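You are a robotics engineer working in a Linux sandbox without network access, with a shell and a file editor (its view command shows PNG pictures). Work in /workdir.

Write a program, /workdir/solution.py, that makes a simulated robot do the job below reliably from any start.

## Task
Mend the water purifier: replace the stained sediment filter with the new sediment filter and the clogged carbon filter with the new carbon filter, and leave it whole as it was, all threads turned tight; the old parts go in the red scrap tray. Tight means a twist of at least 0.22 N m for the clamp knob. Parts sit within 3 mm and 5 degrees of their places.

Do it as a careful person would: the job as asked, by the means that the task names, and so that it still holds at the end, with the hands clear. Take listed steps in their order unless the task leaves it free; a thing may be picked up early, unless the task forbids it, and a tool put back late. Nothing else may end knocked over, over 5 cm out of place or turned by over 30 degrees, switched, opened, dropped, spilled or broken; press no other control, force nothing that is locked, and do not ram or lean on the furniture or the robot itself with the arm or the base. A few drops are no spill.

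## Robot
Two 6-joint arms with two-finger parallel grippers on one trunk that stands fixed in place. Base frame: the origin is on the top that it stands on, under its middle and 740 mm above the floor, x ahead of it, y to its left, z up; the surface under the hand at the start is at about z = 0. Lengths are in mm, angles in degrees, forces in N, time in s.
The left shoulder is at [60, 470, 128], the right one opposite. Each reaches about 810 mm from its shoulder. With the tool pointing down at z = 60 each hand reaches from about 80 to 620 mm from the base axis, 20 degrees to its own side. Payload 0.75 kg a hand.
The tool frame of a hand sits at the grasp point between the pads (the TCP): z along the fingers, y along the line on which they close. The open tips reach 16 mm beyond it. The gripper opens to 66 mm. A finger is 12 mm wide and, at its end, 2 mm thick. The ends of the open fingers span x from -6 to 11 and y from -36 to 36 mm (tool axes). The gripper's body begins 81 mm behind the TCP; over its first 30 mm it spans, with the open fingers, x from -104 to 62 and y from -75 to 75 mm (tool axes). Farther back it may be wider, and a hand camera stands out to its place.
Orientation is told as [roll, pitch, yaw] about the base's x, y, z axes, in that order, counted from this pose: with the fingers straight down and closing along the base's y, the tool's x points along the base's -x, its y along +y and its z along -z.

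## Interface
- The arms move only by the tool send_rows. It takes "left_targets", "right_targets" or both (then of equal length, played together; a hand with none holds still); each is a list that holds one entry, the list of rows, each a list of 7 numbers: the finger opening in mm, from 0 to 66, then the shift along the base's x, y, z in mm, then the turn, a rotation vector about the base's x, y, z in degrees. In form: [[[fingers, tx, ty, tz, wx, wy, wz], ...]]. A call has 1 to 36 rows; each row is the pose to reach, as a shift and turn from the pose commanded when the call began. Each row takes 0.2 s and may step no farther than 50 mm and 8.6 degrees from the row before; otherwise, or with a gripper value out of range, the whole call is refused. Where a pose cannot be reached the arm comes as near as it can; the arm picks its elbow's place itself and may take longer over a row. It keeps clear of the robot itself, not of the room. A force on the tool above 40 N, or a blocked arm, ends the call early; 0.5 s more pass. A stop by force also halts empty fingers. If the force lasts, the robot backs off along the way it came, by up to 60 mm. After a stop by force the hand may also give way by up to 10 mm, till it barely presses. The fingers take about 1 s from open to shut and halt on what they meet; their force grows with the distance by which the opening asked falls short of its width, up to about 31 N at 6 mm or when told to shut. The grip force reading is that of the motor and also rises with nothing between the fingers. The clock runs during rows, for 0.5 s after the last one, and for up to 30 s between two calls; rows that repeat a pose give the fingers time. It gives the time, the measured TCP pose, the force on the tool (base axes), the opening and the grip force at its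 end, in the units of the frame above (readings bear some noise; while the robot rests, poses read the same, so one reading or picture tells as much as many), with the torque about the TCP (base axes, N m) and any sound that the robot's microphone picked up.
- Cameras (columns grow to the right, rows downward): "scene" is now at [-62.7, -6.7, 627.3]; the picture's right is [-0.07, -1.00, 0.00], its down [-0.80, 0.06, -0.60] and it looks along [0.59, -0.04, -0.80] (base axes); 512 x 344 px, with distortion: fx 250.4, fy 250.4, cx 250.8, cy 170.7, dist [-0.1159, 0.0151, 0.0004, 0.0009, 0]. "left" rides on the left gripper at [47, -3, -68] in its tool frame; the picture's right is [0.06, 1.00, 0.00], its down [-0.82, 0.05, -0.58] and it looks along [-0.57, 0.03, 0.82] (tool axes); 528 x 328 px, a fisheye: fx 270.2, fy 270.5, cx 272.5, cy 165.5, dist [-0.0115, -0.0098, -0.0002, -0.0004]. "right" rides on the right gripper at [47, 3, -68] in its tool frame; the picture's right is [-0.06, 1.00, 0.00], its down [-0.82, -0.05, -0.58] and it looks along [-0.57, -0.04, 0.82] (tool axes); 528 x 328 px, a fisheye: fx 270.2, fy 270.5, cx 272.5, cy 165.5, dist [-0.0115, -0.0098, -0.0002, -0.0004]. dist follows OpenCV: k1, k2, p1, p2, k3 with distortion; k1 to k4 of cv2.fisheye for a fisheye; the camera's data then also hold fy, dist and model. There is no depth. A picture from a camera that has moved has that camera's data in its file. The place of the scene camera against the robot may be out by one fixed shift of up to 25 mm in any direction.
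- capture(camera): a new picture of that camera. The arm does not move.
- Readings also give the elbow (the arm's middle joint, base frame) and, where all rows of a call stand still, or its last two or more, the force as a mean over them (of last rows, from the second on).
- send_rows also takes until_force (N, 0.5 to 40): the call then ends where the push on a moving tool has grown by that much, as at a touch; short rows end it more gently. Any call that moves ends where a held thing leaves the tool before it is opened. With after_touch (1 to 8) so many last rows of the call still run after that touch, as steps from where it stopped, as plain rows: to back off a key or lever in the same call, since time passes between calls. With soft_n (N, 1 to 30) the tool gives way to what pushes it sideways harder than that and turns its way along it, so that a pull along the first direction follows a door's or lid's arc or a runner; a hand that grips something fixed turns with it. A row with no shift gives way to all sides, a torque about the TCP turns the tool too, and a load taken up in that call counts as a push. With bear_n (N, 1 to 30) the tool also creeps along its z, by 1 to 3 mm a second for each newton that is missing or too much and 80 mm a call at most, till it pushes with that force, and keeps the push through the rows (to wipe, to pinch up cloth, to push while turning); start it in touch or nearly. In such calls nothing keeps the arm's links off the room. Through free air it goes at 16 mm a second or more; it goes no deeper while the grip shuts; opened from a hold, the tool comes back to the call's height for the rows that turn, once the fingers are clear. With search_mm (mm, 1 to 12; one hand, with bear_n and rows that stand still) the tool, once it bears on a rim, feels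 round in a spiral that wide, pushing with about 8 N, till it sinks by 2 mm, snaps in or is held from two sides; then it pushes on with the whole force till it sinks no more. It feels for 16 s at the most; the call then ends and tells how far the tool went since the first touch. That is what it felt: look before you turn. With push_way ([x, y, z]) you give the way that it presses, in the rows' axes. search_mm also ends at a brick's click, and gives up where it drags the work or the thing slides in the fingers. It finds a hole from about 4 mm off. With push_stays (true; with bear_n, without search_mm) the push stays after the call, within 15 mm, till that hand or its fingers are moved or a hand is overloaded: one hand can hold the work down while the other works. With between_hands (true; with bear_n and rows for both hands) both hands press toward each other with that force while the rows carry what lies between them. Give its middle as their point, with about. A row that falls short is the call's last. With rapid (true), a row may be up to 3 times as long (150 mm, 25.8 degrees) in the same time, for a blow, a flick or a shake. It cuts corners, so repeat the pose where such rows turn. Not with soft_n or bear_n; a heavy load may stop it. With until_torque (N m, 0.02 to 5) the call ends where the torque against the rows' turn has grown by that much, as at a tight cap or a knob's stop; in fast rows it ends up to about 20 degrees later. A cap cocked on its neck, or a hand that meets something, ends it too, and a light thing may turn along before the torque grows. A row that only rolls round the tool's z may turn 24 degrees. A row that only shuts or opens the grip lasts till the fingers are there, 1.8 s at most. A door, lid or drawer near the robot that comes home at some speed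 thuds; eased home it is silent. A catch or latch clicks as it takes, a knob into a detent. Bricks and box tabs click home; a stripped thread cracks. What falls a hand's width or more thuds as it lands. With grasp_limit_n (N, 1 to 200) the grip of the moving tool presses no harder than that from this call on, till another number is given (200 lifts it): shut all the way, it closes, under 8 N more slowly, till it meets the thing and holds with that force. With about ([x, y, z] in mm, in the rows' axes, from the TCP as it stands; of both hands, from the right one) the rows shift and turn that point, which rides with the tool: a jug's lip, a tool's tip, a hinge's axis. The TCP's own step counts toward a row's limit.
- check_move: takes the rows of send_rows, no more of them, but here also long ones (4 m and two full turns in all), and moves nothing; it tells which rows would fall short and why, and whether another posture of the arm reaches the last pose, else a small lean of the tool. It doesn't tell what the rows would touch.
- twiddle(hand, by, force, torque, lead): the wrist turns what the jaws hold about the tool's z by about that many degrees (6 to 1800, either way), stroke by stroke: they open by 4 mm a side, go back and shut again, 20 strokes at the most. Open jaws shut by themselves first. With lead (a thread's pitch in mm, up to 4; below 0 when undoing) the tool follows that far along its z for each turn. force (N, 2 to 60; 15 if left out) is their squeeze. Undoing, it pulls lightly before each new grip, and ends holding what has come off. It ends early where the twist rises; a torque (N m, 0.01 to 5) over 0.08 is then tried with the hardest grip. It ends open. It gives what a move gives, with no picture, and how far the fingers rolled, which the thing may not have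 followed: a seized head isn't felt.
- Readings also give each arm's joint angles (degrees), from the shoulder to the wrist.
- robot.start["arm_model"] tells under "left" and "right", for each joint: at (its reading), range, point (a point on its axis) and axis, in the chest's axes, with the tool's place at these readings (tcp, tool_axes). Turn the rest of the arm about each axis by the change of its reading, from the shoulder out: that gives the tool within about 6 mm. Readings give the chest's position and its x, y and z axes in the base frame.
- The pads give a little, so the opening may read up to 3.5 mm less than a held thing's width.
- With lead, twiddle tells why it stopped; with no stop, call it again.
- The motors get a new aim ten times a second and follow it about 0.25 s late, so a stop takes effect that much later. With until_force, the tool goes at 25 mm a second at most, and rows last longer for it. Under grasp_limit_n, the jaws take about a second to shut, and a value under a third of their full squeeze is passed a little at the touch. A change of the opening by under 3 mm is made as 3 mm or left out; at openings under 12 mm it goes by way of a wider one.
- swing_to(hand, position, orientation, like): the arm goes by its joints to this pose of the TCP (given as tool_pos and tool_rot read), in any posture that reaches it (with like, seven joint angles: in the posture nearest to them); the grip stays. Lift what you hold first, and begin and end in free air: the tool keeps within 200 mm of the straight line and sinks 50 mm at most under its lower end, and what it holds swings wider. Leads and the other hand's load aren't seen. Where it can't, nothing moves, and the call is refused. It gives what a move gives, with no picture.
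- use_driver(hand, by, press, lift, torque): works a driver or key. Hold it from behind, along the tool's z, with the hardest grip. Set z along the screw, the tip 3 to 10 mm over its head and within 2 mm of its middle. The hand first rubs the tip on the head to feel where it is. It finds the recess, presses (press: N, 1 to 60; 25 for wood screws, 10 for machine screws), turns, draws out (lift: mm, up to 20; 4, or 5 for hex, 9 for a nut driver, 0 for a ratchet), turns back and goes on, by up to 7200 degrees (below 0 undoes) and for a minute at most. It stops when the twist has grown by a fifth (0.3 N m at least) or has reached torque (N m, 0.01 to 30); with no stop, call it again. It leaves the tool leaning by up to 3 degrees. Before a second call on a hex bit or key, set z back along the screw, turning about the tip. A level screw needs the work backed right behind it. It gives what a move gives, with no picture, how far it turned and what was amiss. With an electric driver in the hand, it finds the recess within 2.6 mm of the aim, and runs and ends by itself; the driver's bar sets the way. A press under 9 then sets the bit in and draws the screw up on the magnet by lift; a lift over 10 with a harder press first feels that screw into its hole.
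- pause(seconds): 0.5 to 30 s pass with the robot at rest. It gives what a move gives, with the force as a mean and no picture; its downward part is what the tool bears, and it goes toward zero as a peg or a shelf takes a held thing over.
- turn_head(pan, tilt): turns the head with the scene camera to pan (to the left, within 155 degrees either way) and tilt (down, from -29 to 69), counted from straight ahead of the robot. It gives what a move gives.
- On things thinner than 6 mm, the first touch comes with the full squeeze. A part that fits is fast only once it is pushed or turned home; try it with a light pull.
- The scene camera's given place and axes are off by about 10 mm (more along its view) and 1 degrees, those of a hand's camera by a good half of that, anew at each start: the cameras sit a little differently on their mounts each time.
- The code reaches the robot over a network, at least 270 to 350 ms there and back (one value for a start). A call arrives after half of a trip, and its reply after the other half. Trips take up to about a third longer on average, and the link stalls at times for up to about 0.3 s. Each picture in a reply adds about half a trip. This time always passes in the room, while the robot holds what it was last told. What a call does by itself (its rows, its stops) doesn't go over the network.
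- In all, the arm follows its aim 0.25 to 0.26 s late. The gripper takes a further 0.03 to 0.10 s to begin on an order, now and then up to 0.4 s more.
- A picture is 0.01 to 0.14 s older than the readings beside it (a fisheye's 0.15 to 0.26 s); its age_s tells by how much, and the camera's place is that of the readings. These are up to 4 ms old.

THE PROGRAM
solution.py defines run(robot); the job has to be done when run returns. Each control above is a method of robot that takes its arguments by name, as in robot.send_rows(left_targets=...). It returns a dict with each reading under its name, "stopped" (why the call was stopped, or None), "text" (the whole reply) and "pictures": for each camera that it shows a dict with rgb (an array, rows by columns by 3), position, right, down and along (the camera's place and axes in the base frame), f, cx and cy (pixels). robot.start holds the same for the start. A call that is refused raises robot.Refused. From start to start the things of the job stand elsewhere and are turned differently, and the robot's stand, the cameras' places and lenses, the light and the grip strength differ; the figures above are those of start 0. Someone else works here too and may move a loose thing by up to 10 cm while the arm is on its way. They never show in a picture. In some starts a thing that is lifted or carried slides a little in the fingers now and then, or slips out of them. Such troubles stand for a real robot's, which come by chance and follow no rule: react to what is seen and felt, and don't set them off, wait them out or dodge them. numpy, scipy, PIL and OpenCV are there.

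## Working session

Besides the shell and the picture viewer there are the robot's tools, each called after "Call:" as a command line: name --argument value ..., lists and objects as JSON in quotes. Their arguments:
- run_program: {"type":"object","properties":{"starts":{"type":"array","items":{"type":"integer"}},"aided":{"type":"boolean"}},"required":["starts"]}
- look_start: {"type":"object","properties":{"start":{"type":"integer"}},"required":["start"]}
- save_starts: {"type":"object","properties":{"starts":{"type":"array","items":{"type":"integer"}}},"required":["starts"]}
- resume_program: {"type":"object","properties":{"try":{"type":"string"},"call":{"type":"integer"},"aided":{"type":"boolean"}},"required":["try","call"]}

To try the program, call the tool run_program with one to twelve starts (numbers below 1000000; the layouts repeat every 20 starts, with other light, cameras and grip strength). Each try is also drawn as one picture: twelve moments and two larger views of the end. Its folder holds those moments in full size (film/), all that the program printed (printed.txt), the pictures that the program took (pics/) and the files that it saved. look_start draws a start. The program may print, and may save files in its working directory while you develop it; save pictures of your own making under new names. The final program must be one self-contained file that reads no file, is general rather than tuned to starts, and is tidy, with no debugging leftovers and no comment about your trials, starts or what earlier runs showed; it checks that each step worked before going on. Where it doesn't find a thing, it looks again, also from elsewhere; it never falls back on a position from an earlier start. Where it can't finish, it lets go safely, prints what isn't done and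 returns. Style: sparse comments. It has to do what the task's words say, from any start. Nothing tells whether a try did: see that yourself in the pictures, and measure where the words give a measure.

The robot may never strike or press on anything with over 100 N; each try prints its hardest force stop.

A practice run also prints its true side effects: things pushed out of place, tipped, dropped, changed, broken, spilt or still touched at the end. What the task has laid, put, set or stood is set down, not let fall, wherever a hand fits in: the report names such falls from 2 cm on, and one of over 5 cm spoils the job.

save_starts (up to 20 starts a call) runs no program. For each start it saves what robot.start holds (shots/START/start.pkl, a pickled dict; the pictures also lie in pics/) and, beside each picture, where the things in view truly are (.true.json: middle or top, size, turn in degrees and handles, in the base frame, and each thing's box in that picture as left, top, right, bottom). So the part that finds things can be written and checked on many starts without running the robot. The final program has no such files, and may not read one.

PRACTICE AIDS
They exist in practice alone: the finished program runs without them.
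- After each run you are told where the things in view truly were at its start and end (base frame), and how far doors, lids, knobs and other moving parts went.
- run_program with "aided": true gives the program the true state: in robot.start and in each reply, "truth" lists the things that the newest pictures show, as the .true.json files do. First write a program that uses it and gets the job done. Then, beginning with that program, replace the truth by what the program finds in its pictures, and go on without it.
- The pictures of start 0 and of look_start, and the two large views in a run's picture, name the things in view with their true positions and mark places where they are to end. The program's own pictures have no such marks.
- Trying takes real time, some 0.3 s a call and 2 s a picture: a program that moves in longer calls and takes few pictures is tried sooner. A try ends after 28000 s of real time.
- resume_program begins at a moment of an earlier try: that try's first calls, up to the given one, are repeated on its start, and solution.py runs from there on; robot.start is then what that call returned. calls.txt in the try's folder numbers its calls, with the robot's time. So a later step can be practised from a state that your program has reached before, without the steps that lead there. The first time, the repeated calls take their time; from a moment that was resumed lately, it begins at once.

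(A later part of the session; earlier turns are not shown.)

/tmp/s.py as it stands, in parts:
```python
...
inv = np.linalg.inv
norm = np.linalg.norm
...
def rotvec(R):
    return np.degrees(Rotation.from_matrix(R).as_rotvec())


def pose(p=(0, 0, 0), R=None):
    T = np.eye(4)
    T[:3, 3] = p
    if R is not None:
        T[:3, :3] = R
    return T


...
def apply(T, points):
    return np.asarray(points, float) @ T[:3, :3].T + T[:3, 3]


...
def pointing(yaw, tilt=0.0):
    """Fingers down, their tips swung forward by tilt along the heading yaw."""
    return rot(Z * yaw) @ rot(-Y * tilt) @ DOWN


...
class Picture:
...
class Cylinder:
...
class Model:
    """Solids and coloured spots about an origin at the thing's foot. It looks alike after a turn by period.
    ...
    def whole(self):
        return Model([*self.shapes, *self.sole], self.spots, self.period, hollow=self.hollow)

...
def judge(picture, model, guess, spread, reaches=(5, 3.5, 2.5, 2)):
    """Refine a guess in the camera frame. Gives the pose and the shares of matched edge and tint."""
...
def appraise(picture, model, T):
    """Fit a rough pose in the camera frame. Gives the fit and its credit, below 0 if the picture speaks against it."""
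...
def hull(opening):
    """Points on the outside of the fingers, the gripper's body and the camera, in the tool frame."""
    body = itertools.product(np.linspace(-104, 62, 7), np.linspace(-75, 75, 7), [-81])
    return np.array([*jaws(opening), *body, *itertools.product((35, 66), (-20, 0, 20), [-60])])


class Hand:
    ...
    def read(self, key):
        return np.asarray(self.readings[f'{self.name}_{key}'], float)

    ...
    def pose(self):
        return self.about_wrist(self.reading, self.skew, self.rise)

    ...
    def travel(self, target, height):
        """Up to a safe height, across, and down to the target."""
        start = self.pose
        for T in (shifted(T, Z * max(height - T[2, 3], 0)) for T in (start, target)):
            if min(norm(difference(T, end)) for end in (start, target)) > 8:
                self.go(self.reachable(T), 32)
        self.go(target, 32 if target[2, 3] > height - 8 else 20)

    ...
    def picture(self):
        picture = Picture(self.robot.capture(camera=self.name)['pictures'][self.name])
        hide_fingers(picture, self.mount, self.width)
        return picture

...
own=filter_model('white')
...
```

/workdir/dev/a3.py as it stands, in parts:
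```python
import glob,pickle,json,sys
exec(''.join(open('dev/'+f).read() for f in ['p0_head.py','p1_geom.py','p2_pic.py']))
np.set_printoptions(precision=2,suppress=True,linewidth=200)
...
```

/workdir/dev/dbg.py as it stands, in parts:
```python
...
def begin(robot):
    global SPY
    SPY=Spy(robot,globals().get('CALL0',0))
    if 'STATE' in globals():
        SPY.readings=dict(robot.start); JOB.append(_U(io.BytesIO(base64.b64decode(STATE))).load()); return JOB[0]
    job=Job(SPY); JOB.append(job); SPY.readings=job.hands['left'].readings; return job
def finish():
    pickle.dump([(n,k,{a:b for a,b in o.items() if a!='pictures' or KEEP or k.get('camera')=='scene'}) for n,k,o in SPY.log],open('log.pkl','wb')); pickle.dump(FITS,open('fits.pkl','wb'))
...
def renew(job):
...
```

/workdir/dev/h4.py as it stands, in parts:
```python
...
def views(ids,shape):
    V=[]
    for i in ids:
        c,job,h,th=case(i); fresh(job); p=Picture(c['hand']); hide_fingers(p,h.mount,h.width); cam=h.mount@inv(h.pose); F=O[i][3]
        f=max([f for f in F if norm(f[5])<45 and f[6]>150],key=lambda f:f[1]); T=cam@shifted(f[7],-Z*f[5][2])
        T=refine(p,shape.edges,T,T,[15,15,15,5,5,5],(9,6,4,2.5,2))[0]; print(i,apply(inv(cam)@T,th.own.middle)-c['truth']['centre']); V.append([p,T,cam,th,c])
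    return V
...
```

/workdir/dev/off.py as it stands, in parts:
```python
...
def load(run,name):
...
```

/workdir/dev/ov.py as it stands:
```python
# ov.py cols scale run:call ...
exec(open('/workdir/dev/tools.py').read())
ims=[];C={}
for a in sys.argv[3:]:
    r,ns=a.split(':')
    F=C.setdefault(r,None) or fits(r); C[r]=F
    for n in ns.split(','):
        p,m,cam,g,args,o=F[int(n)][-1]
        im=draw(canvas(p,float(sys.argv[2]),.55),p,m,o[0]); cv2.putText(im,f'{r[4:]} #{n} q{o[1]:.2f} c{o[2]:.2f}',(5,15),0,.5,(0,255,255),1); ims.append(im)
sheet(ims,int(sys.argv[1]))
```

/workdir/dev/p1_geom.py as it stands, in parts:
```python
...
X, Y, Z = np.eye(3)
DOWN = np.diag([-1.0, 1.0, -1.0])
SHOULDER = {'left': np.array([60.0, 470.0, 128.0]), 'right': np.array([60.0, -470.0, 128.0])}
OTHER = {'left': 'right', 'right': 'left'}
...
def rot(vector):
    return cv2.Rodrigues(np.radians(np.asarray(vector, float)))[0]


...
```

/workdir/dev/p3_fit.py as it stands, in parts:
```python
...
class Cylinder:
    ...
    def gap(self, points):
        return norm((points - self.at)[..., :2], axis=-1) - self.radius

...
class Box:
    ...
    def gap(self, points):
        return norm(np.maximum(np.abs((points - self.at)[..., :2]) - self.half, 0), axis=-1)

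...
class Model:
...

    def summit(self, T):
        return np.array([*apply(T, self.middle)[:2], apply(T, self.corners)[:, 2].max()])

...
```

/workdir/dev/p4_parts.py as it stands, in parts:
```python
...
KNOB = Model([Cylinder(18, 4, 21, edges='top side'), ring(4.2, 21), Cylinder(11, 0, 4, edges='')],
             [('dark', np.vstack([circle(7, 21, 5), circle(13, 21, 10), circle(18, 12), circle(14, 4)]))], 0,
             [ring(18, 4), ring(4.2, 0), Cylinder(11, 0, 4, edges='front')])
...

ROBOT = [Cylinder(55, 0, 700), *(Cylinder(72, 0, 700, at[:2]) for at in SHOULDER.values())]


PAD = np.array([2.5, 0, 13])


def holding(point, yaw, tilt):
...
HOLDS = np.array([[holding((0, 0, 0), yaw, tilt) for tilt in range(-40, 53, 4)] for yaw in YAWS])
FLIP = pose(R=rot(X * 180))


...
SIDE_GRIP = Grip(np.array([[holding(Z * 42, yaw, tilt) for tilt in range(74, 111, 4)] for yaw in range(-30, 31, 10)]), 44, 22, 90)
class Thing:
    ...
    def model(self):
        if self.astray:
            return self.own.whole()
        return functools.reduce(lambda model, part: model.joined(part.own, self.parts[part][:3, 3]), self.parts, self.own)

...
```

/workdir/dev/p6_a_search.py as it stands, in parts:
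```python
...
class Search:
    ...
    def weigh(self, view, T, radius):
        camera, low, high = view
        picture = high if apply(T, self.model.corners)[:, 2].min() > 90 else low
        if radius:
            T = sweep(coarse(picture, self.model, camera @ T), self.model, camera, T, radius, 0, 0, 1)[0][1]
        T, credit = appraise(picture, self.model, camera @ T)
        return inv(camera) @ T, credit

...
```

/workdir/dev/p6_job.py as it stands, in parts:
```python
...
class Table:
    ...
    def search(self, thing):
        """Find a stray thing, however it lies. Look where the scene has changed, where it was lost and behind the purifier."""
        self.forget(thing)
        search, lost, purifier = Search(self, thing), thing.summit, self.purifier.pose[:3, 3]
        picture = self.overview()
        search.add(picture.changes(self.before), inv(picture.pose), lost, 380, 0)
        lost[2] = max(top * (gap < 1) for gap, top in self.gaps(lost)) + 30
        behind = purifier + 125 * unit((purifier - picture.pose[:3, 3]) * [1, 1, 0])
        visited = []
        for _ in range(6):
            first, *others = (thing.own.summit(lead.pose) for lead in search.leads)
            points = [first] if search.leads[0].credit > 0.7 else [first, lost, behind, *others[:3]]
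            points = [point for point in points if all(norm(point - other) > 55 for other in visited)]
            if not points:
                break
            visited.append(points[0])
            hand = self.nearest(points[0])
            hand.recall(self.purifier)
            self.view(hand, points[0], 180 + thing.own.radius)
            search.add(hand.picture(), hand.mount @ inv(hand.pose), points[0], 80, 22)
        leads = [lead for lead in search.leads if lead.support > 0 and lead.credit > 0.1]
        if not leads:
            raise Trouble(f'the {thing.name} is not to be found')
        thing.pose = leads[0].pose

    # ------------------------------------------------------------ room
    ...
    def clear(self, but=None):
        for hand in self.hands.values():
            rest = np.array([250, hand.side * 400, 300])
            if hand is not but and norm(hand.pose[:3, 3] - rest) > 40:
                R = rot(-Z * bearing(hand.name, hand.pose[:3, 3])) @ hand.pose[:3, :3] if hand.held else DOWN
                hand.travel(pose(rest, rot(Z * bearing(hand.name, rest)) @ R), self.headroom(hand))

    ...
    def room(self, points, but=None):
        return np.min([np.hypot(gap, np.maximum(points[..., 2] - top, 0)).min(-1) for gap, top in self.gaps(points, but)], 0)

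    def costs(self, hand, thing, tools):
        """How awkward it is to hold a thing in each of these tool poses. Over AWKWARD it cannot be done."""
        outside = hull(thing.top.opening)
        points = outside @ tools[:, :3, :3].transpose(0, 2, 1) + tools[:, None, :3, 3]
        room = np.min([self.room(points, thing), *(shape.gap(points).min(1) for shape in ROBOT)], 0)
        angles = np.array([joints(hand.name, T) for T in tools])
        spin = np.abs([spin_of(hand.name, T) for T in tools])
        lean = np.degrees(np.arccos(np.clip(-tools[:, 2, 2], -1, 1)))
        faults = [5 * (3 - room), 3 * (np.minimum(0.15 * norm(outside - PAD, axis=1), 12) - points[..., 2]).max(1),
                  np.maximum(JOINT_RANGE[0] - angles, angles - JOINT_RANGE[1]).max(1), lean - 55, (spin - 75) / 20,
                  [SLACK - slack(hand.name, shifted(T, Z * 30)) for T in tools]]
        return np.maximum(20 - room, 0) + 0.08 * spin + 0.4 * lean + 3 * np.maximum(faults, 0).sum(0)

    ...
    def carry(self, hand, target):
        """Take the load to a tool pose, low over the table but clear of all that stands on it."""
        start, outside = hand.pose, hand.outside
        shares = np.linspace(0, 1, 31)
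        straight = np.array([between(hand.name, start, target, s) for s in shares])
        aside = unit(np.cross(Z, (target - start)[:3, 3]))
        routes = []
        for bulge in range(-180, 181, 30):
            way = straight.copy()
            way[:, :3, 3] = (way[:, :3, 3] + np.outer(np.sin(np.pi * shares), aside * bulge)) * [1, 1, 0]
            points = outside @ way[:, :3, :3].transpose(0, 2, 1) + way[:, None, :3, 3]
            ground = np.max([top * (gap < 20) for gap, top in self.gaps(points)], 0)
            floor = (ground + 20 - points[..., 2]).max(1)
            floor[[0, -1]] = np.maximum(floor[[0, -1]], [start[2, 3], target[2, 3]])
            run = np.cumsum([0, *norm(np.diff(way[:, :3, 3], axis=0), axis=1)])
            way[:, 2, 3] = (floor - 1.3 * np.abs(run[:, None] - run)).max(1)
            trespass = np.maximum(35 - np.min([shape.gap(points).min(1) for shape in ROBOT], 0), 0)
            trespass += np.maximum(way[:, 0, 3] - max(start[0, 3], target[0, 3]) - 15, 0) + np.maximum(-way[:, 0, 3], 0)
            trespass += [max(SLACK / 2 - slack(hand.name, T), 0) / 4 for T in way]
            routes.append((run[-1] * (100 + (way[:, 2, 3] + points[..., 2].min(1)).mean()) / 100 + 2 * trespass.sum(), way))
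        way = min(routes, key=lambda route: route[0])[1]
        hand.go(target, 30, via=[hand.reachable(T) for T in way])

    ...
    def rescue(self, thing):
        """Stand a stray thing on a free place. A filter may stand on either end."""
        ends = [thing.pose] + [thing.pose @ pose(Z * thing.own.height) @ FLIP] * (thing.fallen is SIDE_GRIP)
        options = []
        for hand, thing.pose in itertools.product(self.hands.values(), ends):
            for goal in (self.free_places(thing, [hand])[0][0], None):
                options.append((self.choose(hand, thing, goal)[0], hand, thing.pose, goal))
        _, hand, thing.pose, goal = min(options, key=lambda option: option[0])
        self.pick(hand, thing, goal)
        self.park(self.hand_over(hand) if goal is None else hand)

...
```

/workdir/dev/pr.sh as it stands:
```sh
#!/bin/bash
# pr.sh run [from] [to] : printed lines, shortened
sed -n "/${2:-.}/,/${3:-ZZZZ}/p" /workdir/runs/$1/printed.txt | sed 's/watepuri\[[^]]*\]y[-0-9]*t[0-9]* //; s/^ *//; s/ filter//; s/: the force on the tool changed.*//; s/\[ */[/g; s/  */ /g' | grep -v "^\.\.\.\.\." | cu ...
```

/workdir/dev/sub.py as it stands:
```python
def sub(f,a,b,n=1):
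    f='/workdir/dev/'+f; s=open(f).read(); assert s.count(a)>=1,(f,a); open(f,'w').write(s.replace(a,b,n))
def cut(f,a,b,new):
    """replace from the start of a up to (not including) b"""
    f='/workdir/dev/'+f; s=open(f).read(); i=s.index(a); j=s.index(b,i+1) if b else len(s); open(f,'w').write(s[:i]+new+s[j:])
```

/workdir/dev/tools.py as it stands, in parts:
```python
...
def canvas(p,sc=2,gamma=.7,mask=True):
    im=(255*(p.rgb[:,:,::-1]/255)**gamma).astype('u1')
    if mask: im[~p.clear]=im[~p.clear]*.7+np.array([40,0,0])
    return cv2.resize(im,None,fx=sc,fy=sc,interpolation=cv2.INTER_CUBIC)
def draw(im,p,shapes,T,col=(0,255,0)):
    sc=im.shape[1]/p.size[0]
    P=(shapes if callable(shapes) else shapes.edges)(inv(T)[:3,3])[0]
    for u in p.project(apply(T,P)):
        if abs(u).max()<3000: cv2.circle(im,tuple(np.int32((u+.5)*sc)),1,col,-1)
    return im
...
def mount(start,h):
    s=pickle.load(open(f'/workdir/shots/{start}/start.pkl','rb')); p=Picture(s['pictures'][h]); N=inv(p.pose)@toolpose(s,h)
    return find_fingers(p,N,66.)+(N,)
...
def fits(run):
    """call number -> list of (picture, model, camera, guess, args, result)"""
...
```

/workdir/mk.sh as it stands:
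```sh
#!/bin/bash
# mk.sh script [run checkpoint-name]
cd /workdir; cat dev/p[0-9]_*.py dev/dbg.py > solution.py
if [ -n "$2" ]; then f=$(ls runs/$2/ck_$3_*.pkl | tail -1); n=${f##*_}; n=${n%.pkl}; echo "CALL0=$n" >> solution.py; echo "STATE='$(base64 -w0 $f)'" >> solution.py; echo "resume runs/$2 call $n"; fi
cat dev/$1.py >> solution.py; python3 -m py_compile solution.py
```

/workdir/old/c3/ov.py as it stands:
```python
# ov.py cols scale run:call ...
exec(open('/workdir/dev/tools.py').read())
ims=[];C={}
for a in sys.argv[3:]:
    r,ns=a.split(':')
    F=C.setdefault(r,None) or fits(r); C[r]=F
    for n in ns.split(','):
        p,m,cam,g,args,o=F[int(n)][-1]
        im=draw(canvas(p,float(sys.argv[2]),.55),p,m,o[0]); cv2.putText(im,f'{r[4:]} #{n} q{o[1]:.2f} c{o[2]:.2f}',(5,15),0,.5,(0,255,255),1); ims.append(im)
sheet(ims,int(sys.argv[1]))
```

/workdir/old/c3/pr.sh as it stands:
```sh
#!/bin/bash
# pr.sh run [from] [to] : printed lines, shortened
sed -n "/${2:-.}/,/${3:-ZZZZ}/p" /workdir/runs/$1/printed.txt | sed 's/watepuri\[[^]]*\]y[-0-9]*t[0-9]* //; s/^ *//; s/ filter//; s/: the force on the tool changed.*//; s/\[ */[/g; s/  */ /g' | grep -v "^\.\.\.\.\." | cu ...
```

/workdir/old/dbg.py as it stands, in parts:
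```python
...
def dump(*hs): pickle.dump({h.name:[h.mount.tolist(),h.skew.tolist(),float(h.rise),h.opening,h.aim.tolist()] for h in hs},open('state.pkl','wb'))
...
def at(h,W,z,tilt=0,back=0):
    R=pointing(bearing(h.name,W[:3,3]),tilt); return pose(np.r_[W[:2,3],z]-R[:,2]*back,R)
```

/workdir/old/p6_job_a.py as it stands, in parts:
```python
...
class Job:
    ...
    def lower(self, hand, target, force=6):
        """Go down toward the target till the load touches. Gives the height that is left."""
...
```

```bash
cd /workdir; python3 -m py_compile solution.py; cat dev/off.py; cat dev/tools.py
```

```text
# offline: load a checkpoint.  exec this, then job=load(run,name)
import glob,pickle,io,sys,time
for f in sorted(glob.glob('/workdir/dev/p[0-9]_*.py')): exec(open(f).read())
np.set_printoptions(precision=1,suppress=True,linewidth=200)
def unpic(d,T,c):
    p=Picture(d); p.pose=T; p.clear=np.unpackbits(c)[:p.clear.size].reshape(p.clear.shape)>0; return p
def load(run,name):
    f=sorted(glob.glob(f'/workdir/runs/{run}/ck_{name}_*.pkl'))[0]; n=int(f.split('_')[-1][:-4])
    L=pickle.load(open(f'/workdir/runs/{run}/log.pkl','rb')); R={}
    import re; n0=re.search(r'CALL0=(\d+)',open(f'/workdir/runs/{run}/solution.py').read()); n0=int(n0[1]) if n0 else 0
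    for _,_,o in L[:n-n0]: R.update(o)
    class U(pickle.Unpickler):
        def persistent_load(s,i): return unpic(*i[1:]) if isinstance(i,tuple) else None if i=='robot' else R if i=='readings' else globals()[i[6:]]
    return U(open(f,'rb')).load()
import glob,pickle,json,sys,time,os
for f in sorted(glob.glob('/workdir/dev/p[0-4]_*.py')): exec(open(f).read())
np.set_printoptions(precision=2,suppress=True,linewidth=200)
def toolpose(o,h): return pose(o[h+'_tool_pos'],Rotation.from_euler('xyz',o[h+'_tool_rot'],degrees=True).as_matrix()@DOWN)
def canvas(p,sc=2,gamma=.7,mask=True):
    im=(255*(p.rgb[:,:,::-1]/255)**gamma).astype('u1')
    if mask: im[~p.clear]=im[~p.clear]*.7+np.array([40,0,0])
    return cv2.resize(im,None,fx=sc,fy=sc,interpolation=cv2.INTER_CUBIC)
def draw(im,p,shapes,T,col=(0,255,0)):
    sc=im.shape[1]/p.size[0]
    P=(shapes if callable(shapes) else shapes.edges)(inv(T)[:3,3])[0]
    for u in p.project(apply(T,P)):
        if abs(u).max()<3000: cv2.circle(im,tuple(np.int32((u+.5)*sc)),1,col,-1)
    return im
def sheet(ims,cols,out='/workdir/v/m.png'):
    ims=list(ims)
    H=max(i.shape[0] for i in ims);W=max(i.shape[1] for i in ims)
    ims=[cv2.copyMakeBorder(i,0,H-i.shape[0],0,W-i.shape[1],0) for i in ims]
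    while len(ims)%cols: ims.append(np.zeros_like(ims[0]))
    cv2.imwrite(out,np.vstack([np.hstack(ims[k:k+cols]) for k in range(0,len(ims),cols)]))
def shots(run):
    last={}
    for nm,k,o in pickle.load(open(f'/workdir/runs/{run}/log.pkl','rb')):
        last.update({a:b for a,b in o.items() if a!='pictures'})
        if nm=='capture': yield k['camera'],o['pictures'][k['camera']],dict(last)
def mount(start,h):
    s=pickle.load(open(f'/workdir/shots/{start}/start.pkl','rb')); p=Picture(s['pictures'][h]); N=inv(p.pose)@toolpose(s,h)
    return find_fingers(p,N,66.)+(N,)
def tune(build,x0,views,steps=(2,1,.5,.25),spread=(15,15,15,5,5,5),fixed=()):
    """views: [picture,T]; coordinate search on model sizes"""
    x=dict(x0)
    def cost(x,upd=False):
        m=build(**x);s=0
        for v in views:
            T,q,n=refine(v[0],m.edges,v[1],v[1],spread,reaches=(4,2.5))
            s+=q
            if upd: v[1]=T
        return s/len(views)
    best=cost(x,True)
    for st in steps:
        for rep in range(2):
            ch=False
            for k in x:
                if k in fixed: continue
                for sg in (1,-1):
                    while True:
                        y={**x,k:x[k]+sg*st}; c=cost(y)
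                        if c>best+1e-4: x=y;best=max(c,cost(x,True));ch=True
                        else: break
            if not ch: break
        print(st,x,round(best,4))
    return x
def fits(run):
    """call number -> list of (picture, model, camera, guess, args, result)"""
    out={}
    for n,rgb,clear,at,shapes,spots,period,camera,guess,a,o in pickle.load(open(f'/workdir/runs/{run}/fits.pkl','rb')):
        p=Picture.__new__(Picture); p.__dict__.update(at); p.rgb=rgb.astype('f4'); p.smooth=cv2.GaussianBlur(p.rgb,(0,0),.8)
        p.clear=np.unpackbits(clear)[:rgb.shape[0]*rgb.shape[1]].reshape(rgb.shape[:2])>0
        S=[]
        for c,v in shapes:
            s=globals()[c].__new__(globals()[c]); s.__dict__.update(v); S.append(s)
        out.setdefault(n,[]).append((p,Model(S,spots,period),camera,guess,a,o))
    return out
```

Call:
resume_program --try "runs/050_start54" --call 210 --aided true

```text
start 54: the program ran to its end; ended at 691 s after 21 calls; force stops 0; side effects: none; picture: runs/051_start54/film.png
truly, at the start (base frame, mm): water purifier middle [304.0, -10.0, 83.0], turned -70.0 degrees; new sediment filter middle [364.0, 335.0, 54.0], turned 40.0 degrees; new carbon filter middle [383.0, 266.0, 54.0], turned -89.0 degrees; purifier cover middle [295.0, 16.0, 164.0], turned -70.0 degrees; stained sediment filter middle [246.0, 39.0, 76.0], turned -70.0 degrees; clogged carbon filter middle [272.0, -33.0, 76.0], turned -70.0 degrees; scrap top [324.0, -313.0, 4.0], turned -116.0 degrees; red scrap tray middle [324.0, -313.0, 15.0], turned -116.0 degrees; purple spares tray middle [382.0, 302.0, 7.0], turned -89.0 degrees; purifier leaflet middle [603.0, -51.0, 133.0], turned -88.0 degrees
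truly, at the end (base frame, mm): water purifier middle [304.0, -10.0, 83.0], turned -70.0 degrees; new sediment filter middle [364.0, 335.0, 54.0], turned 40.0 degrees; new carbon filter middle [383.0, 266.0, 54.0], turned -89.0 degrees; membrane filter middle [343.0, -7.0, 76.0], turned -70.0 degrees; mineral filter middle [318.0, 65.0, 76.0], turned -70.0 degrees; filter head middle [15.0, 228.0, 17.0], turned -104.0 degrees; purifier cover middle [33.0, -225.0, 39.0], turned -16.0 degrees; clamp knob middle [198.0, -224.0, 11.0], turned -42.0 degrees; stained sediment filter middle [119.0, -9.0, 22.0], turned -68.0 degrees; clogged carbon filter middle [272.0, -33.0, 76.0], turned -70.0 degrees; scrap top [324.0, -313.0, 4.0], turned -116.0 degrees; red scrap tray middle [324.0, -313.0, 15.0], turned -116.0 degrees; purple spares tray middle [382.0, 302.0, 7.0], turned -89.0 degrees; blue shorts middle [511.0, 528.0, 34.0], its own corners (two of the hem, then the upper outer ends) [[521.0, 574.0, 1.0], [392.0, 565.0, 1.0], [393.0, 460.0, 6.0], [541.0, 435.0, 2.0]], the middle of its top edge [435.0, 508.0, 1.0], 18% lying open
...............................................................................................................................................................................................................................................................................................................................................................................................................................................................................................................................................................................................................................................................................................................................................................................................................................................................................................................................................................................................................................................................................................................................................................................................................................................................................................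....................................................................................................................................................................................................................................................................................................................................................................................................................................................................................................................................................................................................................................................................................................................................................................................................................................................................................................................................................................................................................................................................................................................................................................................................................................................................................................
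```

```bash
cd /workdir; cat > dev/k1.py <<'E'
exec(open('/workdir/dev/tools.py').read())
import re
M=KNOB.whole()
for run in sorted(glob.glob('/workdir/runs/04[0-9]_*')+glob.glob('/workdir/runs/050_*')):
    if not os.path.exists(run+'/fits.pkl'): continue
    try: F=fits(os.path.basename(run))
    except Exception as e: continue
    txt=open(run+'/printed.txt').read()
    for n,L in F.items():
        for p,m,cam,g,a,o in L:
            if abs(m.height-21)<.1 and p.fisheye and o[1]>.5 and norm(o[0][:3,3])>170:
                t=re.search(r'look #%d . clamp knob.*t(\d+)\s*$'%n,txt,re.M)
                T=o[0]; U=T@pose(Z*21)@FLIP
                if (inv(cam)@T)[2,2]<-.7: T,U=U,T
                elif (inv(cam)@T)[2,2]<.7: continue
                r=[appraise(p,M,V) for V in (T,U)]; s=[judge(p,M,V,[10,10,10,4,4,.01]).share for V in (T,U)]
                print(os.path.basename(run),n,'truth',t and t[1],'d%.0f'%norm(T[:3,3]),'credit up %.2f down %.2f'%(r[0][1],r[1][1]),'diff %.2f'%(r[0][1]-r[1][1]),'share %.2f %.2f diff %.2f'%(*s,s[0]-s[1]))
E
python3 dev/k1.py
```

```text
044_start4 100 truth None d217 credit up -0.10 down -0.13 diff 0.02 share 0.51 0.46 diff 0.04
044_start4 100 truth None d261 credit up -0.04 down -0.08 diff 0.04 share 0.44 0.44 diff 0.00
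044_start4 111 truth None d227 credit up -0.14 down -0.14 diff 0.01 share 0.39 0.39 diff -0.00
044_start4 111 truth None d248 credit up 0.06 down 0.09 diff -0.03 share 0.52 0.51 diff 0.02
044_start4 111 truth None d218 credit up -0.01 down -0.10 diff 0.09 share 0.53 0.48 diff 0.05
044_start4 111 truth None d262 credit up 0.01 down -0.03 diff 0.05 share 0.50 0.46 diff 0.04
044_start4 126 truth None d231 credit up -0.25 down -0.11 diff -0.13 share 0.38 0.42 diff -0.04
044_start4 126 truth None d258 credit up -0.14 down -0.12 diff -0.02 share 0.40 0.42 diff -0.02
044_start4 126 truth None d291 credit up -0.01 down -0.02 diff 0.01 share 0.58 0.61 diff -0.02
044_start4 130 truth None d243 credit up -0.02 down -0.10 diff 0.08 share 0.51 0.42 diff 0.09
044_start4 130 truth None d270 credit up 0.08 down 0.24 diff -0.16 share 0.46 0.51 diff -0.05
044_start4 134 truth None d202 credit up -0.20 down -0.26 diff 0.06 share 0.40 0.35 diff 0.04
044_start4 134 truth None d217 credit up 0.04 down -0.11 diff 0.15 share 0.70 0.52 diff 0.18
044_start4 134 truth None d219 credit up 0.03 down -0.13 diff 0.16 share 0.67 0.49 diff 0.19
044_start4 136 truth 90 d218 credit up -0.03 down -0.16 diff 0.14 share 0.60 0.47 diff 0.13
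044_start4 151 truth None d265 credit up -0.01 down -0.05 diff 0.03 share 0.58 0.57 diff 0.01
044_start4 151 truth None d253 credit up -0.22 down -0.15 diff -0.07 share 0.36 0.42 diff -0.05
044_start4 151 truth None d263 credit up -0.10 down -0.09 diff -0.01 share 0.42 0.49 diff -0.06
044_start7 99 truth None d219 credit up -0.10 down -0.13 diff 0.03 share 0.55 0.49 diff 0.06
044_start7 99 truth None d250 credit up -0.19 down -0.19 diff 0.00 share 0.41 0.42 diff -0.01
044_start7 99 truth None d200 credit up -0.19 down -0.22 diff 0.03 share 0.42 0.40 diff 0.02
044_start7 99 truth None d219 credit up -0.08 down -0.14 diff 0.06 share 0.56 0.50 diff 0.06
044_start8 101 truth None d248 credit up 0.12 down 0.19 diff -0.07 share 0.79 0.83 diff -0.04
044_start8 101 truth None d238 credit up 0.11 down 0.19 diff -0.08 share 0.73 0.82 diff -0.08
044_start8 101 truth None d261 credit up 0.10 down 0.18 diff -0.08 share 0.78 0.82 diff -0.04
044_start8 101 truth None d241 credit up 0.13 down 0.19 diff -0.06 share 0.78 0.81 diff -0.03
044_start8 104 truth 180 d214 credit up 0.10 down 0.20 diff -0.10 share 0.74 0.82 diff -0.08
044_start9 118 truth None d248 credit up -0.04 down 0.10 diff -0.13 share 0.53 0.57 diff -0.04
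044_start9 122 truth None d252 credit up -0.17 down -0.17 diff 0.00 share 0.44 0.45 diff -0.01
044_start9 122 truth None d251 credit up -0.15 down -0.19 diff 0.04 share 0.46 0.43 diff 0.03
044_start9 129 truth 45 d307 credit up -0.20 down -0.11 diff -0.09 share 0.44 0.51 diff -0.07
044_start9 138 truth None d253 credit up -0.08 down -0.17 diff 0.09 share 0.65 0.52 diff 0.13
044_start9 140 truth None d265 credit up 0.08 down 0.02 diff 0.06 share 0.49 0.50 diff -0.01
044_start9 140 truth None d217 credit up -0.33 down -0.13 diff -0.19 share 0.37 0.43 diff -0.06
044_start9 148 truth None d254 credit up -0.10 down -0.13 diff 0.03 share 0.50 0.44 diff 0.07
044_start9 148 truth None d258 credit up -0.05 down -0.13 diff 0.08 share 0.53 0.42 diff 0.11
044_start9 153 truth None d242 credit up -0.06 down 0.03 diff -0.09 share 0.41 0.46 diff -0.04
044_start9 163 truth None d248 credit up -0.21 down -0.19 diff -0.02 share 0.42 0.41 diff 0.02
044_start9 163 truth None d239 credit up -0.19 down -0.25 diff 0.07 share 0.45 0.39 diff 0.06
050_start54 107 truth 180 d223 credit up 0.26 down 0.34 diff -0.08 share 0.74 0.79 diff -0.05
050_start54 118 truth 93 d224 credit up 0.08 down -0.03 diff 0.11 share 0.80 0.61 diff 0.20
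050_start55 122 truth 0 d210 credit up 0.31 down 0.14 diff 0.17 share 0.81 0.60 diff 0.21
050_start55 147 truth 0 d218 credit up 0.35 down 0.20 diff 0.15 share 0.84 0.64 diff 0.20
050_start55 165 truth 0 d226 credit up 0.36 down 0.22 diff 0.14 share 0.85 0.66 diff 0.19
050_start57 107 truth 180 d239 credit up 0.51 down 0.59 diff -0.08 share 0.80 0.86 diff -0.06
```

```bash
cd /workdir; W=230 dev/pr.sh 051_start54
```

```text
== trouble done at call 210, t=622
hunt #215 9s at [170. -31. 132.] 0.33/0.00 [127. -7. 21.] l88 | 0.32/0.00 [126. -8. 22.] l90 | 0.10/0.00 [450. 85. 18.] l92 staisedi[119, -9, 22]y-68t90
hunt #218 3s at [127. -7. 45.] 0.37/0.04 [105. -4. 21.] l89 | 0.37/0.04 [105. -4. 21.] l89 | 0.35/0.02 [105. -4. 20.] l90 staisedi[119, -9, 22]y-68t90
hunt #223 4s at [403. 33. 0.] 0.45/0.07 [129. -3. 23.] l86 | 0.44/0.07 [128. -3. 23.] l86 | 0.29/0.02 [105. -4. 20.] l90 staisedi[119, -9, 22]y-68t90
SEARCH #223 25s stained sediment [128.6 -3.1 22.8] lean 86 staisedi[119, -9, 22]y-68t90
choose left stained sediment cost 77 spin 80 lean 36 0.7s
choose left stained sediment cost 32 spin 98 lean 23 0.0s
choose left stained sediment cost 700 spin -58 lean 42 0.6s
choose left stained sediment cost 62 spin -78 lean 32 0.0s
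choose right stained sediment cost 73 spin -46 lean 34 0.5s
choose right stained sediment cost 26 spin -60 lean 13 0.0s
choose right stained sediment cost 706 spin 100 lean 42 0.6s
choose right stained sediment cost 77 spin 140 lean 32 0.0s
look #228 r stained sediment ok q0.66 c1.00 0.6s [105.4 -3.8 21.3] l89 d [-3.1 9. -21.6 0.8 3.3 0. ] staisedi[119, -9, 22]y-68t90
choose right stained sediment cost 76 spin -54 lean 18 0.0s
TROUBLE the right hand has no way to take the stained sediment
== again done at call 228, t=683
newsedi[364, 335, 54]y40t0 newcarb[383, 266, 54]y-89t0 membfilt[343, -7, 76]y-70t0 minefilt[318, 65, 76]y-70t0 filthead[15, 228, 17]y-104t0 puricove[33, -225, 39]y-16t0 clamknob[198, -224, 11]y-42t0 staisedi[119, -9, 22]y-68t90 cl
```

View /workdir/runs/051_start54/film.png

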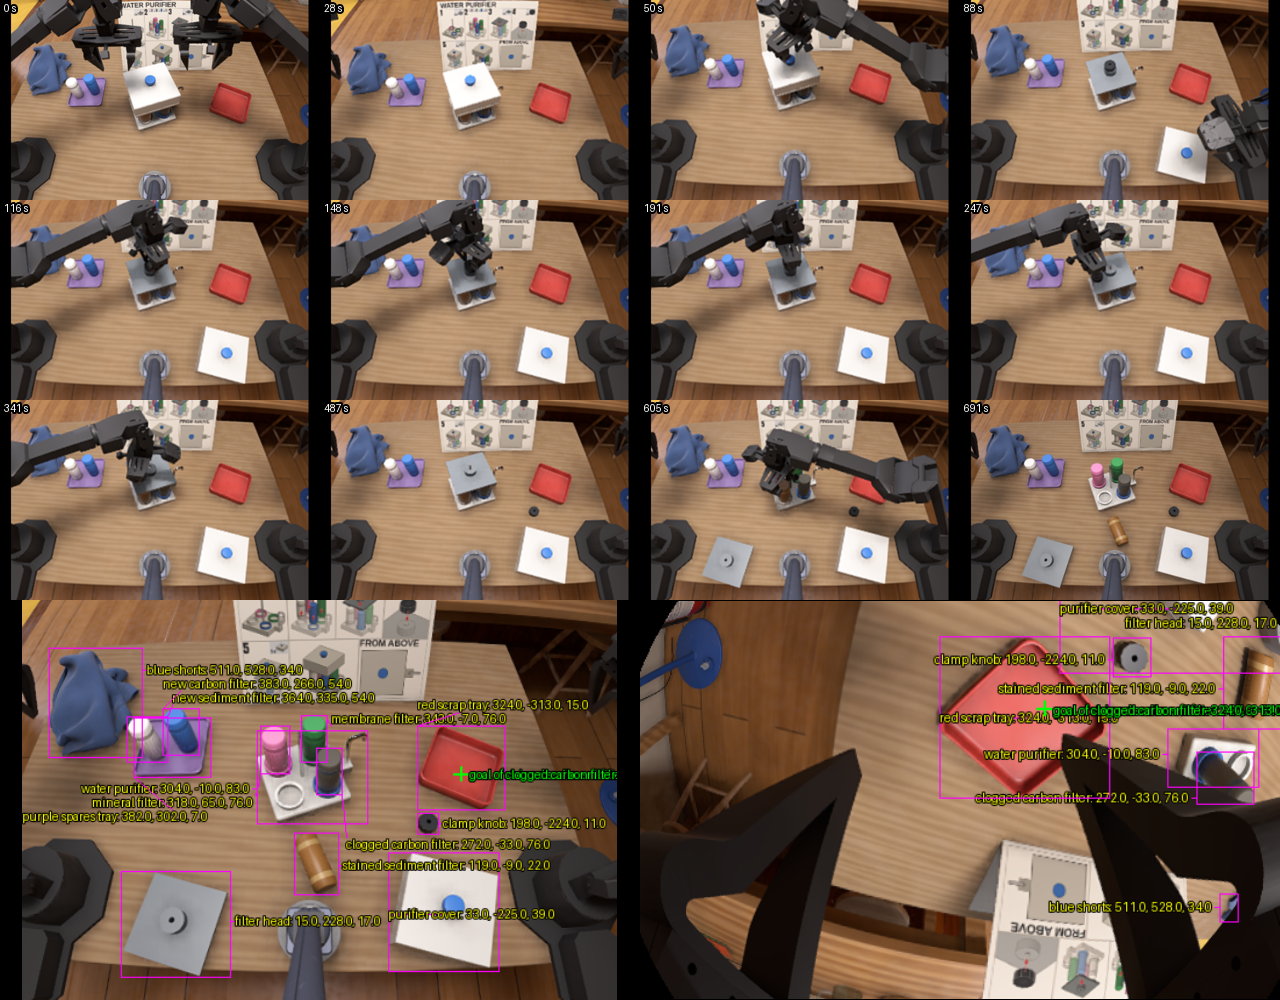

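```bash
cd /workdir; cat > dev/k2.py <<'E'
def run(robot):
    job=begin(robot); renew(job); h=job.hands['right']
    try:
        job.clear()
        h.travel(pose((170,-200,300),pointing(90,0)),300)
        for z,yaw in ((35,0),(35,90),(35,180),(150,90)):
            out=[]
            for x in range(170,60,-10):
                T=pose((x,0,z),pointing(yaw,0)); A=pose((200,0,z),pointing(yaw,0)); now=h.reading
                rows=[[66,*(G-now)[:3,3],*rotvec(G[:3,:3]@now[:3,:3].T)] for G in (A,T)]
                o=robot.check_move(right_targets=[np.round(rows,2).tolist()])
                g=norm(apply(T,hull(66))[:,:2],axis=1).min()
                if 'short' in o['text'] and 'no row' not in o['text'].lower(): print(z,yaw,x,'hull r %.0f'%g,o['text'][:260]); break
            else: print(z,yaw,'all ok',o['text'][:200])
        h.travel(pose((60,-170,200),pointing(110,30)),300); p=h.picture(); pickle.dump((p.data,h.mount@inv(h.pose)),open('pole.pkl','wb'))
    finally: finish(); print('.'*2500)
E
./mk.sh k2 050_start54 lying
```

```text
resume runs/050_start54 call 210
```

Call:
resume_program --try "runs/050_start54" --call 210 --aided true

```text
start 54: the program ran to its end; ended at 653 s after 46 calls; force stops 0; side effects: none; picture: runs/052_start54/film.png
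truly, at the start (base frame, mm): water purifier middle [304.0, -10.0, 83.0], turned -70.0 degrees; new sediment filter middle [364.0, 335.0, 54.0], turned 40.0 degrees; new carbon filter middle [383.0, 266.0, 54.0], turned -89.0 degrees; purifier cover middle [295.0, 16.0, 164.0], turned -70.0 degrees; stained sediment filter middle [246.0, 39.0, 76.0], turned -70.0 degrees; clogged carbon filter middle [272.0, -33.0, 76.0], turned -70.0 degrees; scrap top [324.0, -313.0, 4.0], turned -116.0 degrees; red scrap tray middle [324.0, -313.0, 15.0], turned -116.0 degrees; purple spares tray middle [382.0, 302.0, 7.0], turned -89.0 degrees; purifier leaflet middle [603.0, -51.0, 133.0], turned -88.0 degrees
truly, at the end (base frame, mm): water purifier middle [304.0, -10.0, 83.0], turned -70.0 degrees; new sediment filter middle [364.0, 335.0, 54.0], turned 40.0 degrees; new carbon filter middle [383.0, 266.0, 54.0], turned -89.0 degrees; membrane filter middle [343.0, -7.0, 76.0], turned -70.0 degrees; mineral filter middle [318.0, 65.0, 76.0], turned -70.0 degrees; filter head middle [15.0, 228.0, 17.0], turned -104.0 degrees; purifier cover middle [33.0, -225.0, 39.0], turned -16.0 degrees; clamp knob middle [198.0, -224.0, 11.0], turned -42.0 degrees; stained sediment filter middle [119.0, -9.0, 22.0], turned -68.0 degrees; clogged carbon filter middle [272.0, -33.0, 76.0], turned -70.0 degrees; scrap top [324.0, -313.0, 4.0], turned -116.0 degrees; purple spares tray middle [382.0, 302.0, 7.0], turned -89.0 degrees; red scrap tray middle [324.0, -313.0, 15.0], turned -116.0 degrees; blue shorts middle [511.0, 528.0, 34.0], its own corners (two of the hem, then the upper outer ends) [[521.0, 574.0, 1.0], [392.0, 565.0, 1.0], [393.0, 460.0, 6.0], [541.0, 435.0, 2.0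]], the middle of its top edge [435.0, 508.0, 1.0], 18% lying open
.............................................................................................................................................................................................................................................................................................................................................................................................................................................................................................................................................................................................................................................................................................................................................................................................................................................................................................................................................................................................................................................................................................................................................................................................................................................................................................................................................................................................................................................................................................................................................................................................................................................................................................................................................................................................................................................................................................................................................................................................................................................................................................................................................................................................................................................................................................................................................................................................................................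......................................................................................................................................................................
```

```bash
cd /workdir; W=330 dev/pr.sh 052_start54; python3 - <<'E'
exec(open('/workdir/dev/tools.py').read())
d,C=pickle.load(open('runs/052_start54/pole.pkl','rb')); p=Picture(d); im=canvas(p,2.5,mask=False)
draw(im,p,Model([Cylinder(42,0,25),Cylinder(30,25,80),Cylinder(20,80,300)],[],0),C)
cv2.imwrite('v/m.png',im)
E
```

```text
35 0 70 hull r 4 right hand would fall short: row 2 (row 2: the arm would meet the robot's body; short by 8.0 mm and 0.0 degrees; no clear posture reaches the last pose from here; it does with the tool turned by [-15.0, 0.0, 0.0] degrees about the base axes)
35 90 80 hull r 8 right hand would fall short: row 2 (row 2: the arm would meet the robot's body; short by 10.0 mm and 0.0 degrees; no clear posture reaches the last pose from here; it does with the tool turned by [-11.0, 11.0, 0.0] degrees about the base axes)
35 180 100 hull r 4 right hand would fall short: row 2 (row 2: the arm would meet the robot's body; short by 14.0 mm and 0.0 degrees; no clear posture reaches the last pose from here; it does with the tool turned by [-11.0, 11.0, 0.0] degrees about the base axes)
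150 90 all ok every row is in reach
```

View /workdir/v/m.png

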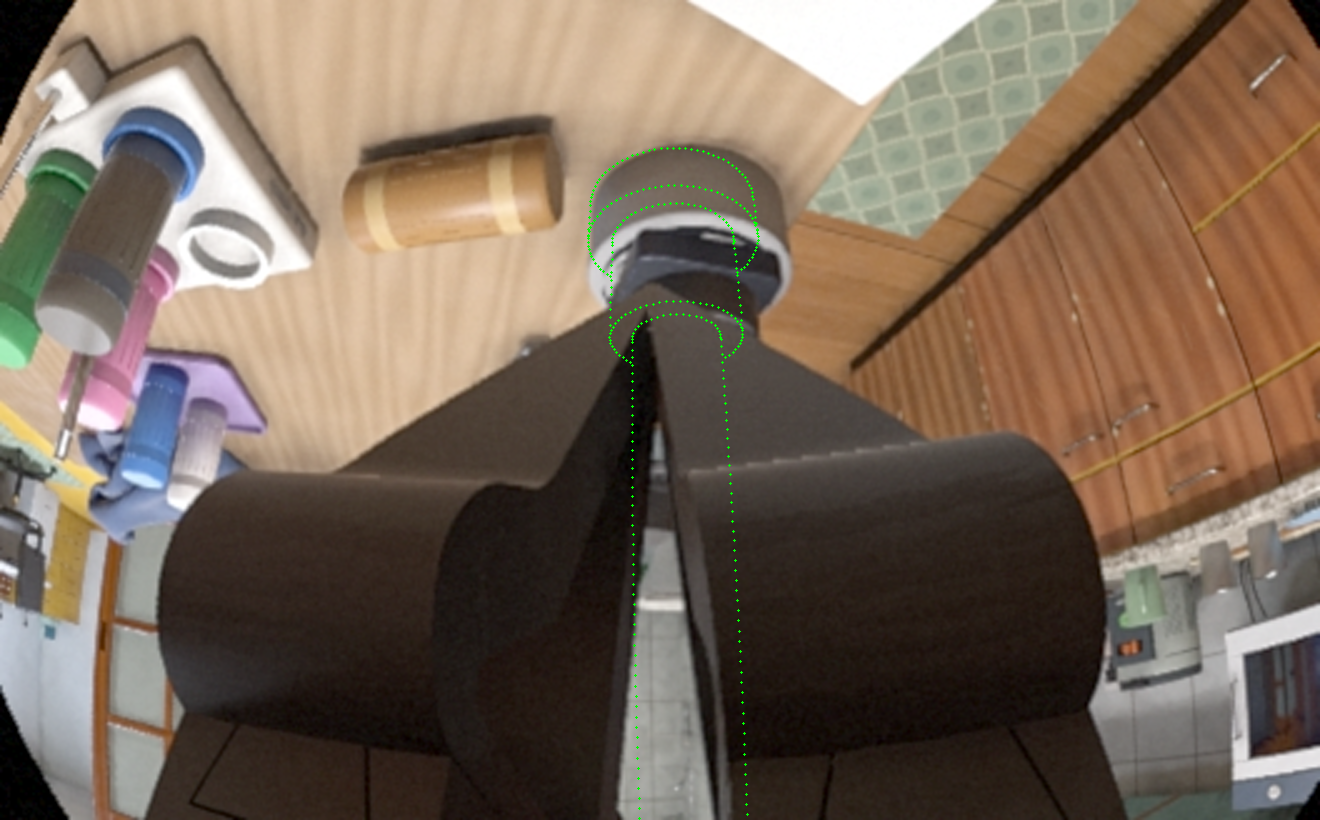

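```bash
cd /workdir; python3 - <<'E'
exec(open('dev/sub.py').read())
sub('p4_parts.py','''ROBOT = [Cylinder(55, 0, 700), *(Cylinder(72, 0, 700, at[:2]) for at in SHOULDER.values())]


PAD = np.array([2.5, 0, 13])

''','''ROBOT = [Cylinder(55, 0, 45), Cylinder(32, 0, 700), *(Cylinder(72, 0, 700, at[:2]) for at in SHOULDER.values())]
PAD = np.array([2.5, 0, 13])


def off_robot(points):
    return np.min([np.maximum(shape.gap(points), points[..., 2] - shape.z1).min(-1) for shape in ROBOT], 0)

''')
sub('p6_job.py','room = np.min([self.room(points, thing), *(shape.gap(points).min(1) for shape in ROBOT)], 0)','room = np.minimum(self.room(points, thing), off_robot(points))')
sub('p6_job.py','np.maximum(35 - np.min([shape.gap(points).min(1) for shape in ROBOT], 0), 0)','np.maximum(35 - off_robot(points), 0)')
sub('p3_fit.py','''    def summit(self, T):''','''    def ends(self, T):
        """The pose, and the same place with the ends swapped."""
        return [T, T @ pose(Z * self.height) @ FLIP]

    def summit(self, T):''')
sub('p4_parts.py','FLIP = pose(R=rot(X * 180))\n','')
sub('p1_geom.py','''DOWN = np.diag([-1.0, 1.0, -1.0])
''','''DOWN, FLIP = np.diag([-1.0, 1, -1]), np.diag([1.0, -1, -1, 1])
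''')
sub('p6_job.py','''        ends = [thing.pose] + [thing.pose @ pose(Z * thing.own.height) @ FLIP] * (thing.fallen is SIDE_GRIP)
''','''        ends = thing.own.ends(thing.pose) if thing.fallen is SIDE_GRIP else [thing.pose]
''')
sub('p6_job.py','''        thing.pose = leads[0].pose
''','''        thing.pose = search.way_up(leads[0].pose)
''')
open('dev/p6_a_search.py','a').write('''
    def way_up(self, T):
        """A round thing looks much the same from both ends, so the close pictures alone decide."""
        if self.model.period:
            return T
        return max(self.model.ends(T), key=lambda end: sum(self.weigh(view, end, 25)[1] for view in self.views[1:]))
''')
E
./mk.sh g2 050_start54 lying
```

```text
resume runs/050_start54 call 210
```

Call:
resume_program --try "runs/050_start54" --call 210 --aided true

```text
start 54: the program ran to its end; ended at 743 s after 36 calls; force stops 0; side effects: wp old sediment is still touched; picture: runs/053_start54/film.png
truly, at the start (base frame, mm): water purifier middle [304.0, -10.0, 83.0], turned -70.0 degrees; new sediment filter middle [364.0, 335.0, 54.0], turned 40.0 degrees; new carbon filter middle [383.0, 266.0, 54.0], turned -89.0 degrees; purifier cover middle [295.0, 16.0, 164.0], turned -70.0 degrees; stained sediment filter middle [246.0, 39.0, 76.0], turned -70.0 degrees; clogged carbon filter middle [272.0, -33.0, 76.0], turned -70.0 degrees; scrap top [324.0, -313.0, 4.0], turned -116.0 degrees; red scrap tray middle [324.0, -313.0, 15.0], turned -116.0 degrees; purple spares tray middle [382.0, 302.0, 7.0], turned -89.0 degrees; purifier leaflet middle [603.0, -51.0, 133.0], turned -88.0 degrees
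truly, at the end (base frame, mm): water purifier middle [304.0, -10.0, 83.0], turned -70.0 degrees; new sediment filter middle [364.0, 335.0, 54.0], turned 40.0 degrees; new carbon filter middle [383.0, 266.0, 54.0], turned -89.0 degrees; membrane filter middle [343.0, -7.0, 76.0], turned -70.0 degrees; mineral filter middle [318.0, 65.0, 76.0], turned -70.0 degrees; filter head middle [15.0, 228.0, 17.0], turned -104.0 degrees; purifier cover middle [33.0, -225.0, 39.0], turned -16.0 degrees; clamp knob middle [198.0, -224.0, 11.0], turned -42.0 degrees; stained sediment filter middle [261.0, -397.0, 301.0], turned -47.0 degrees; clogged carbon filter middle [272.0, -33.0, 76.0], turned -70.0 degrees; scrap top [324.0, -313.0, 4.0], turned -116.0 degrees; red scrap tray middle [324.0, -313.0, 15.0], turned -116.0 degrees; purple spares tray middle [382.0, 302.0, 7.0], turned -89.0 degrees; blue shorts middle [511.0, 528.0, 34.0], its own corners (two of the hem, then the upper outer ends) [[521.0, 574.0, 1.0], [392.0, 565.0, 1.0], [393.0, 460.0, 6.0], [541.0, 435.0, 2.0]], the middle of its top edge [435.0, 508.0, 1.0], 18% lying open
............................................................................................................................................................................................................................................................................................................................................................................................................................................................................................................................................................................................................................................................................................................................................................................................................................................................................................................................................................................................................................................................................................................................................................................................................................................................................................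.......................................................................................................................................................................................................................................................................................................................................................................................................................................................................................................................................................................................................................................................................................................................................................................................................................................................................................................................................................................................................................................................................................................................................................................................................................................................................................................
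```

```bash
cd /workdir; W=200 dev/pr.sh 053_start54
```

```text
== trouble done at call 210, t=622
hunt #215 8s at [170. -31. 132.] 0.33/0.00 [127. -7. 21.] l88 | 0.33/0.00 [126. -8. 22.] l90 | 0.13/0.00 [133. -4. 30.] l96 staisedi[119, -9, 22]y-68t90
hunt #218 5s at [127. -7. 45.] 0.39/0.05 [105. -4. 22.] l90 | 0.38/0.05 [105. -4. 22.] l89 | 0.37/0.04 [105. -4. 22.] l89 staisedi[119, -9, 22]y-68t90
hunt #223 5s at [403. 33. 0.] 0.46/0.07 [129. -3. 24.] l85 | 0.46/0.08 [129. -3. 23.] l85 | 0.29/0.04 [105. -4. 22.] l89 staisedi[119, -9, 22]y-68t90
SEARCH #223 27s stained sediment [129.3 -2.6 24.3] lean 95 staisedi[119, -9, 22]y-68t90
choose left stained sediment cost 380 spin -58 lean 43 0.7s
choose left stained sediment cost 18 spin -85 lean 18 0.1s
choose left stained sediment cost 67 spin 74 lean 43 0.6s
choose left stained sediment cost 20 spin 106 lean 10 0.0s
choose right stained sediment cost 386 spin 100 lean 43 0.7s
choose right stained sediment cost 27 spin 123 lean 18 0.0s
choose right stained sediment cost 73 spin -46 lean 33 0.7s
choose right stained sediment cost 12 spin -63 lean 10 0.0s
look #228 r stained sediment ok q0.66 c1.00 0.6s [105.4 -3.5 20.7] l88 d [-0.6 10. -22.5 1.8 2.8 0. ] staisedi[119, -9, 22]y-68t90
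choose right stained sediment cost 25 spin -59 lean 12 0.0s
look #230 r stained sediment ok q0.64 c1.00 0.5s [103.7 -4.8 21.9] l90 d [-2.8 -1.8 -2. -1.4 1.7 -0. ] staisedi[119, -9, 22]y-68t90
look #233 r stained sediment ok q0.60 c1.00 0.6s [104.1 -5.2 21.9] l90 d [-0.1 -0.6 0.2 0. 0.1 -0. ] staisedi[119, -9, 22]y-68t90
look #237 r stained sediment ok q0.58 c1.00 0.2s [104.3 -5.4 22.1] l90 d [0. -0.3 0. -0.2 -0.3 0. ] staisedi[119, -9, 22]y-68t90
close_in #237 t713 right [101.1 -8.5 34.7] z [-11.2 6.1 -55.9] q6 50.6 F [-0.2 2.9 0.1] Tz 0.00 w 64.4
seize #238 t715 right [101.8 -8.5 34.3] z [-11.1 6.1 -55.9] q6 50.5 F [-0.9 3.4 1.1] Tz 0.00 w 43.0
lift #239 t718 right [100.6 -12. 46.9] z [-11.5 4.8 -55.9] q6 51.2 F [0.2 -1. -5.4] Tz 0.00 w 43.0
carry #240 t723 right [261.4 -3.4 342.4] z [-0.6 36.5 -44.2] q6 -33.5 F [-4.6 -6.5 -7. ] Tz -0.10 w 43.0
look #242 l stained sediment FAIL q0.48 c1.00 1.8s [261.2 8.1 336.6] l42 d [0. 0. 0. -0. 0. -0.] staisedi[274, 0, 336]y-2t137
look #243 l stained sediment FAIL q0.49 c1.00 2.4s [261.2 8.1 336.6] l42 d [0. 0. 0. -0. 0. -0.] staisedi[274, 0, 336]y-2t137
TROUBLE the left hand cannot make out the stained sediment
== again done at call 243, t=728
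newsedi[364, 335, 54]y40t0 newcarb[383, 266, 54]y-89t0 membfilt[343, -7, 76]y-70t0 minefilt[318, 65, 76]y-70t0 filthead[15, 228, 17]y-104t0 puricove[33, -225, 39]y-16t0 clamknob[198, -224, 11]y-42t0 s
```

```bash
cd /workdir; python3 dev/ov.py 2 1.5 053_start54:228,237,242,243
```

```text
(no output)
```

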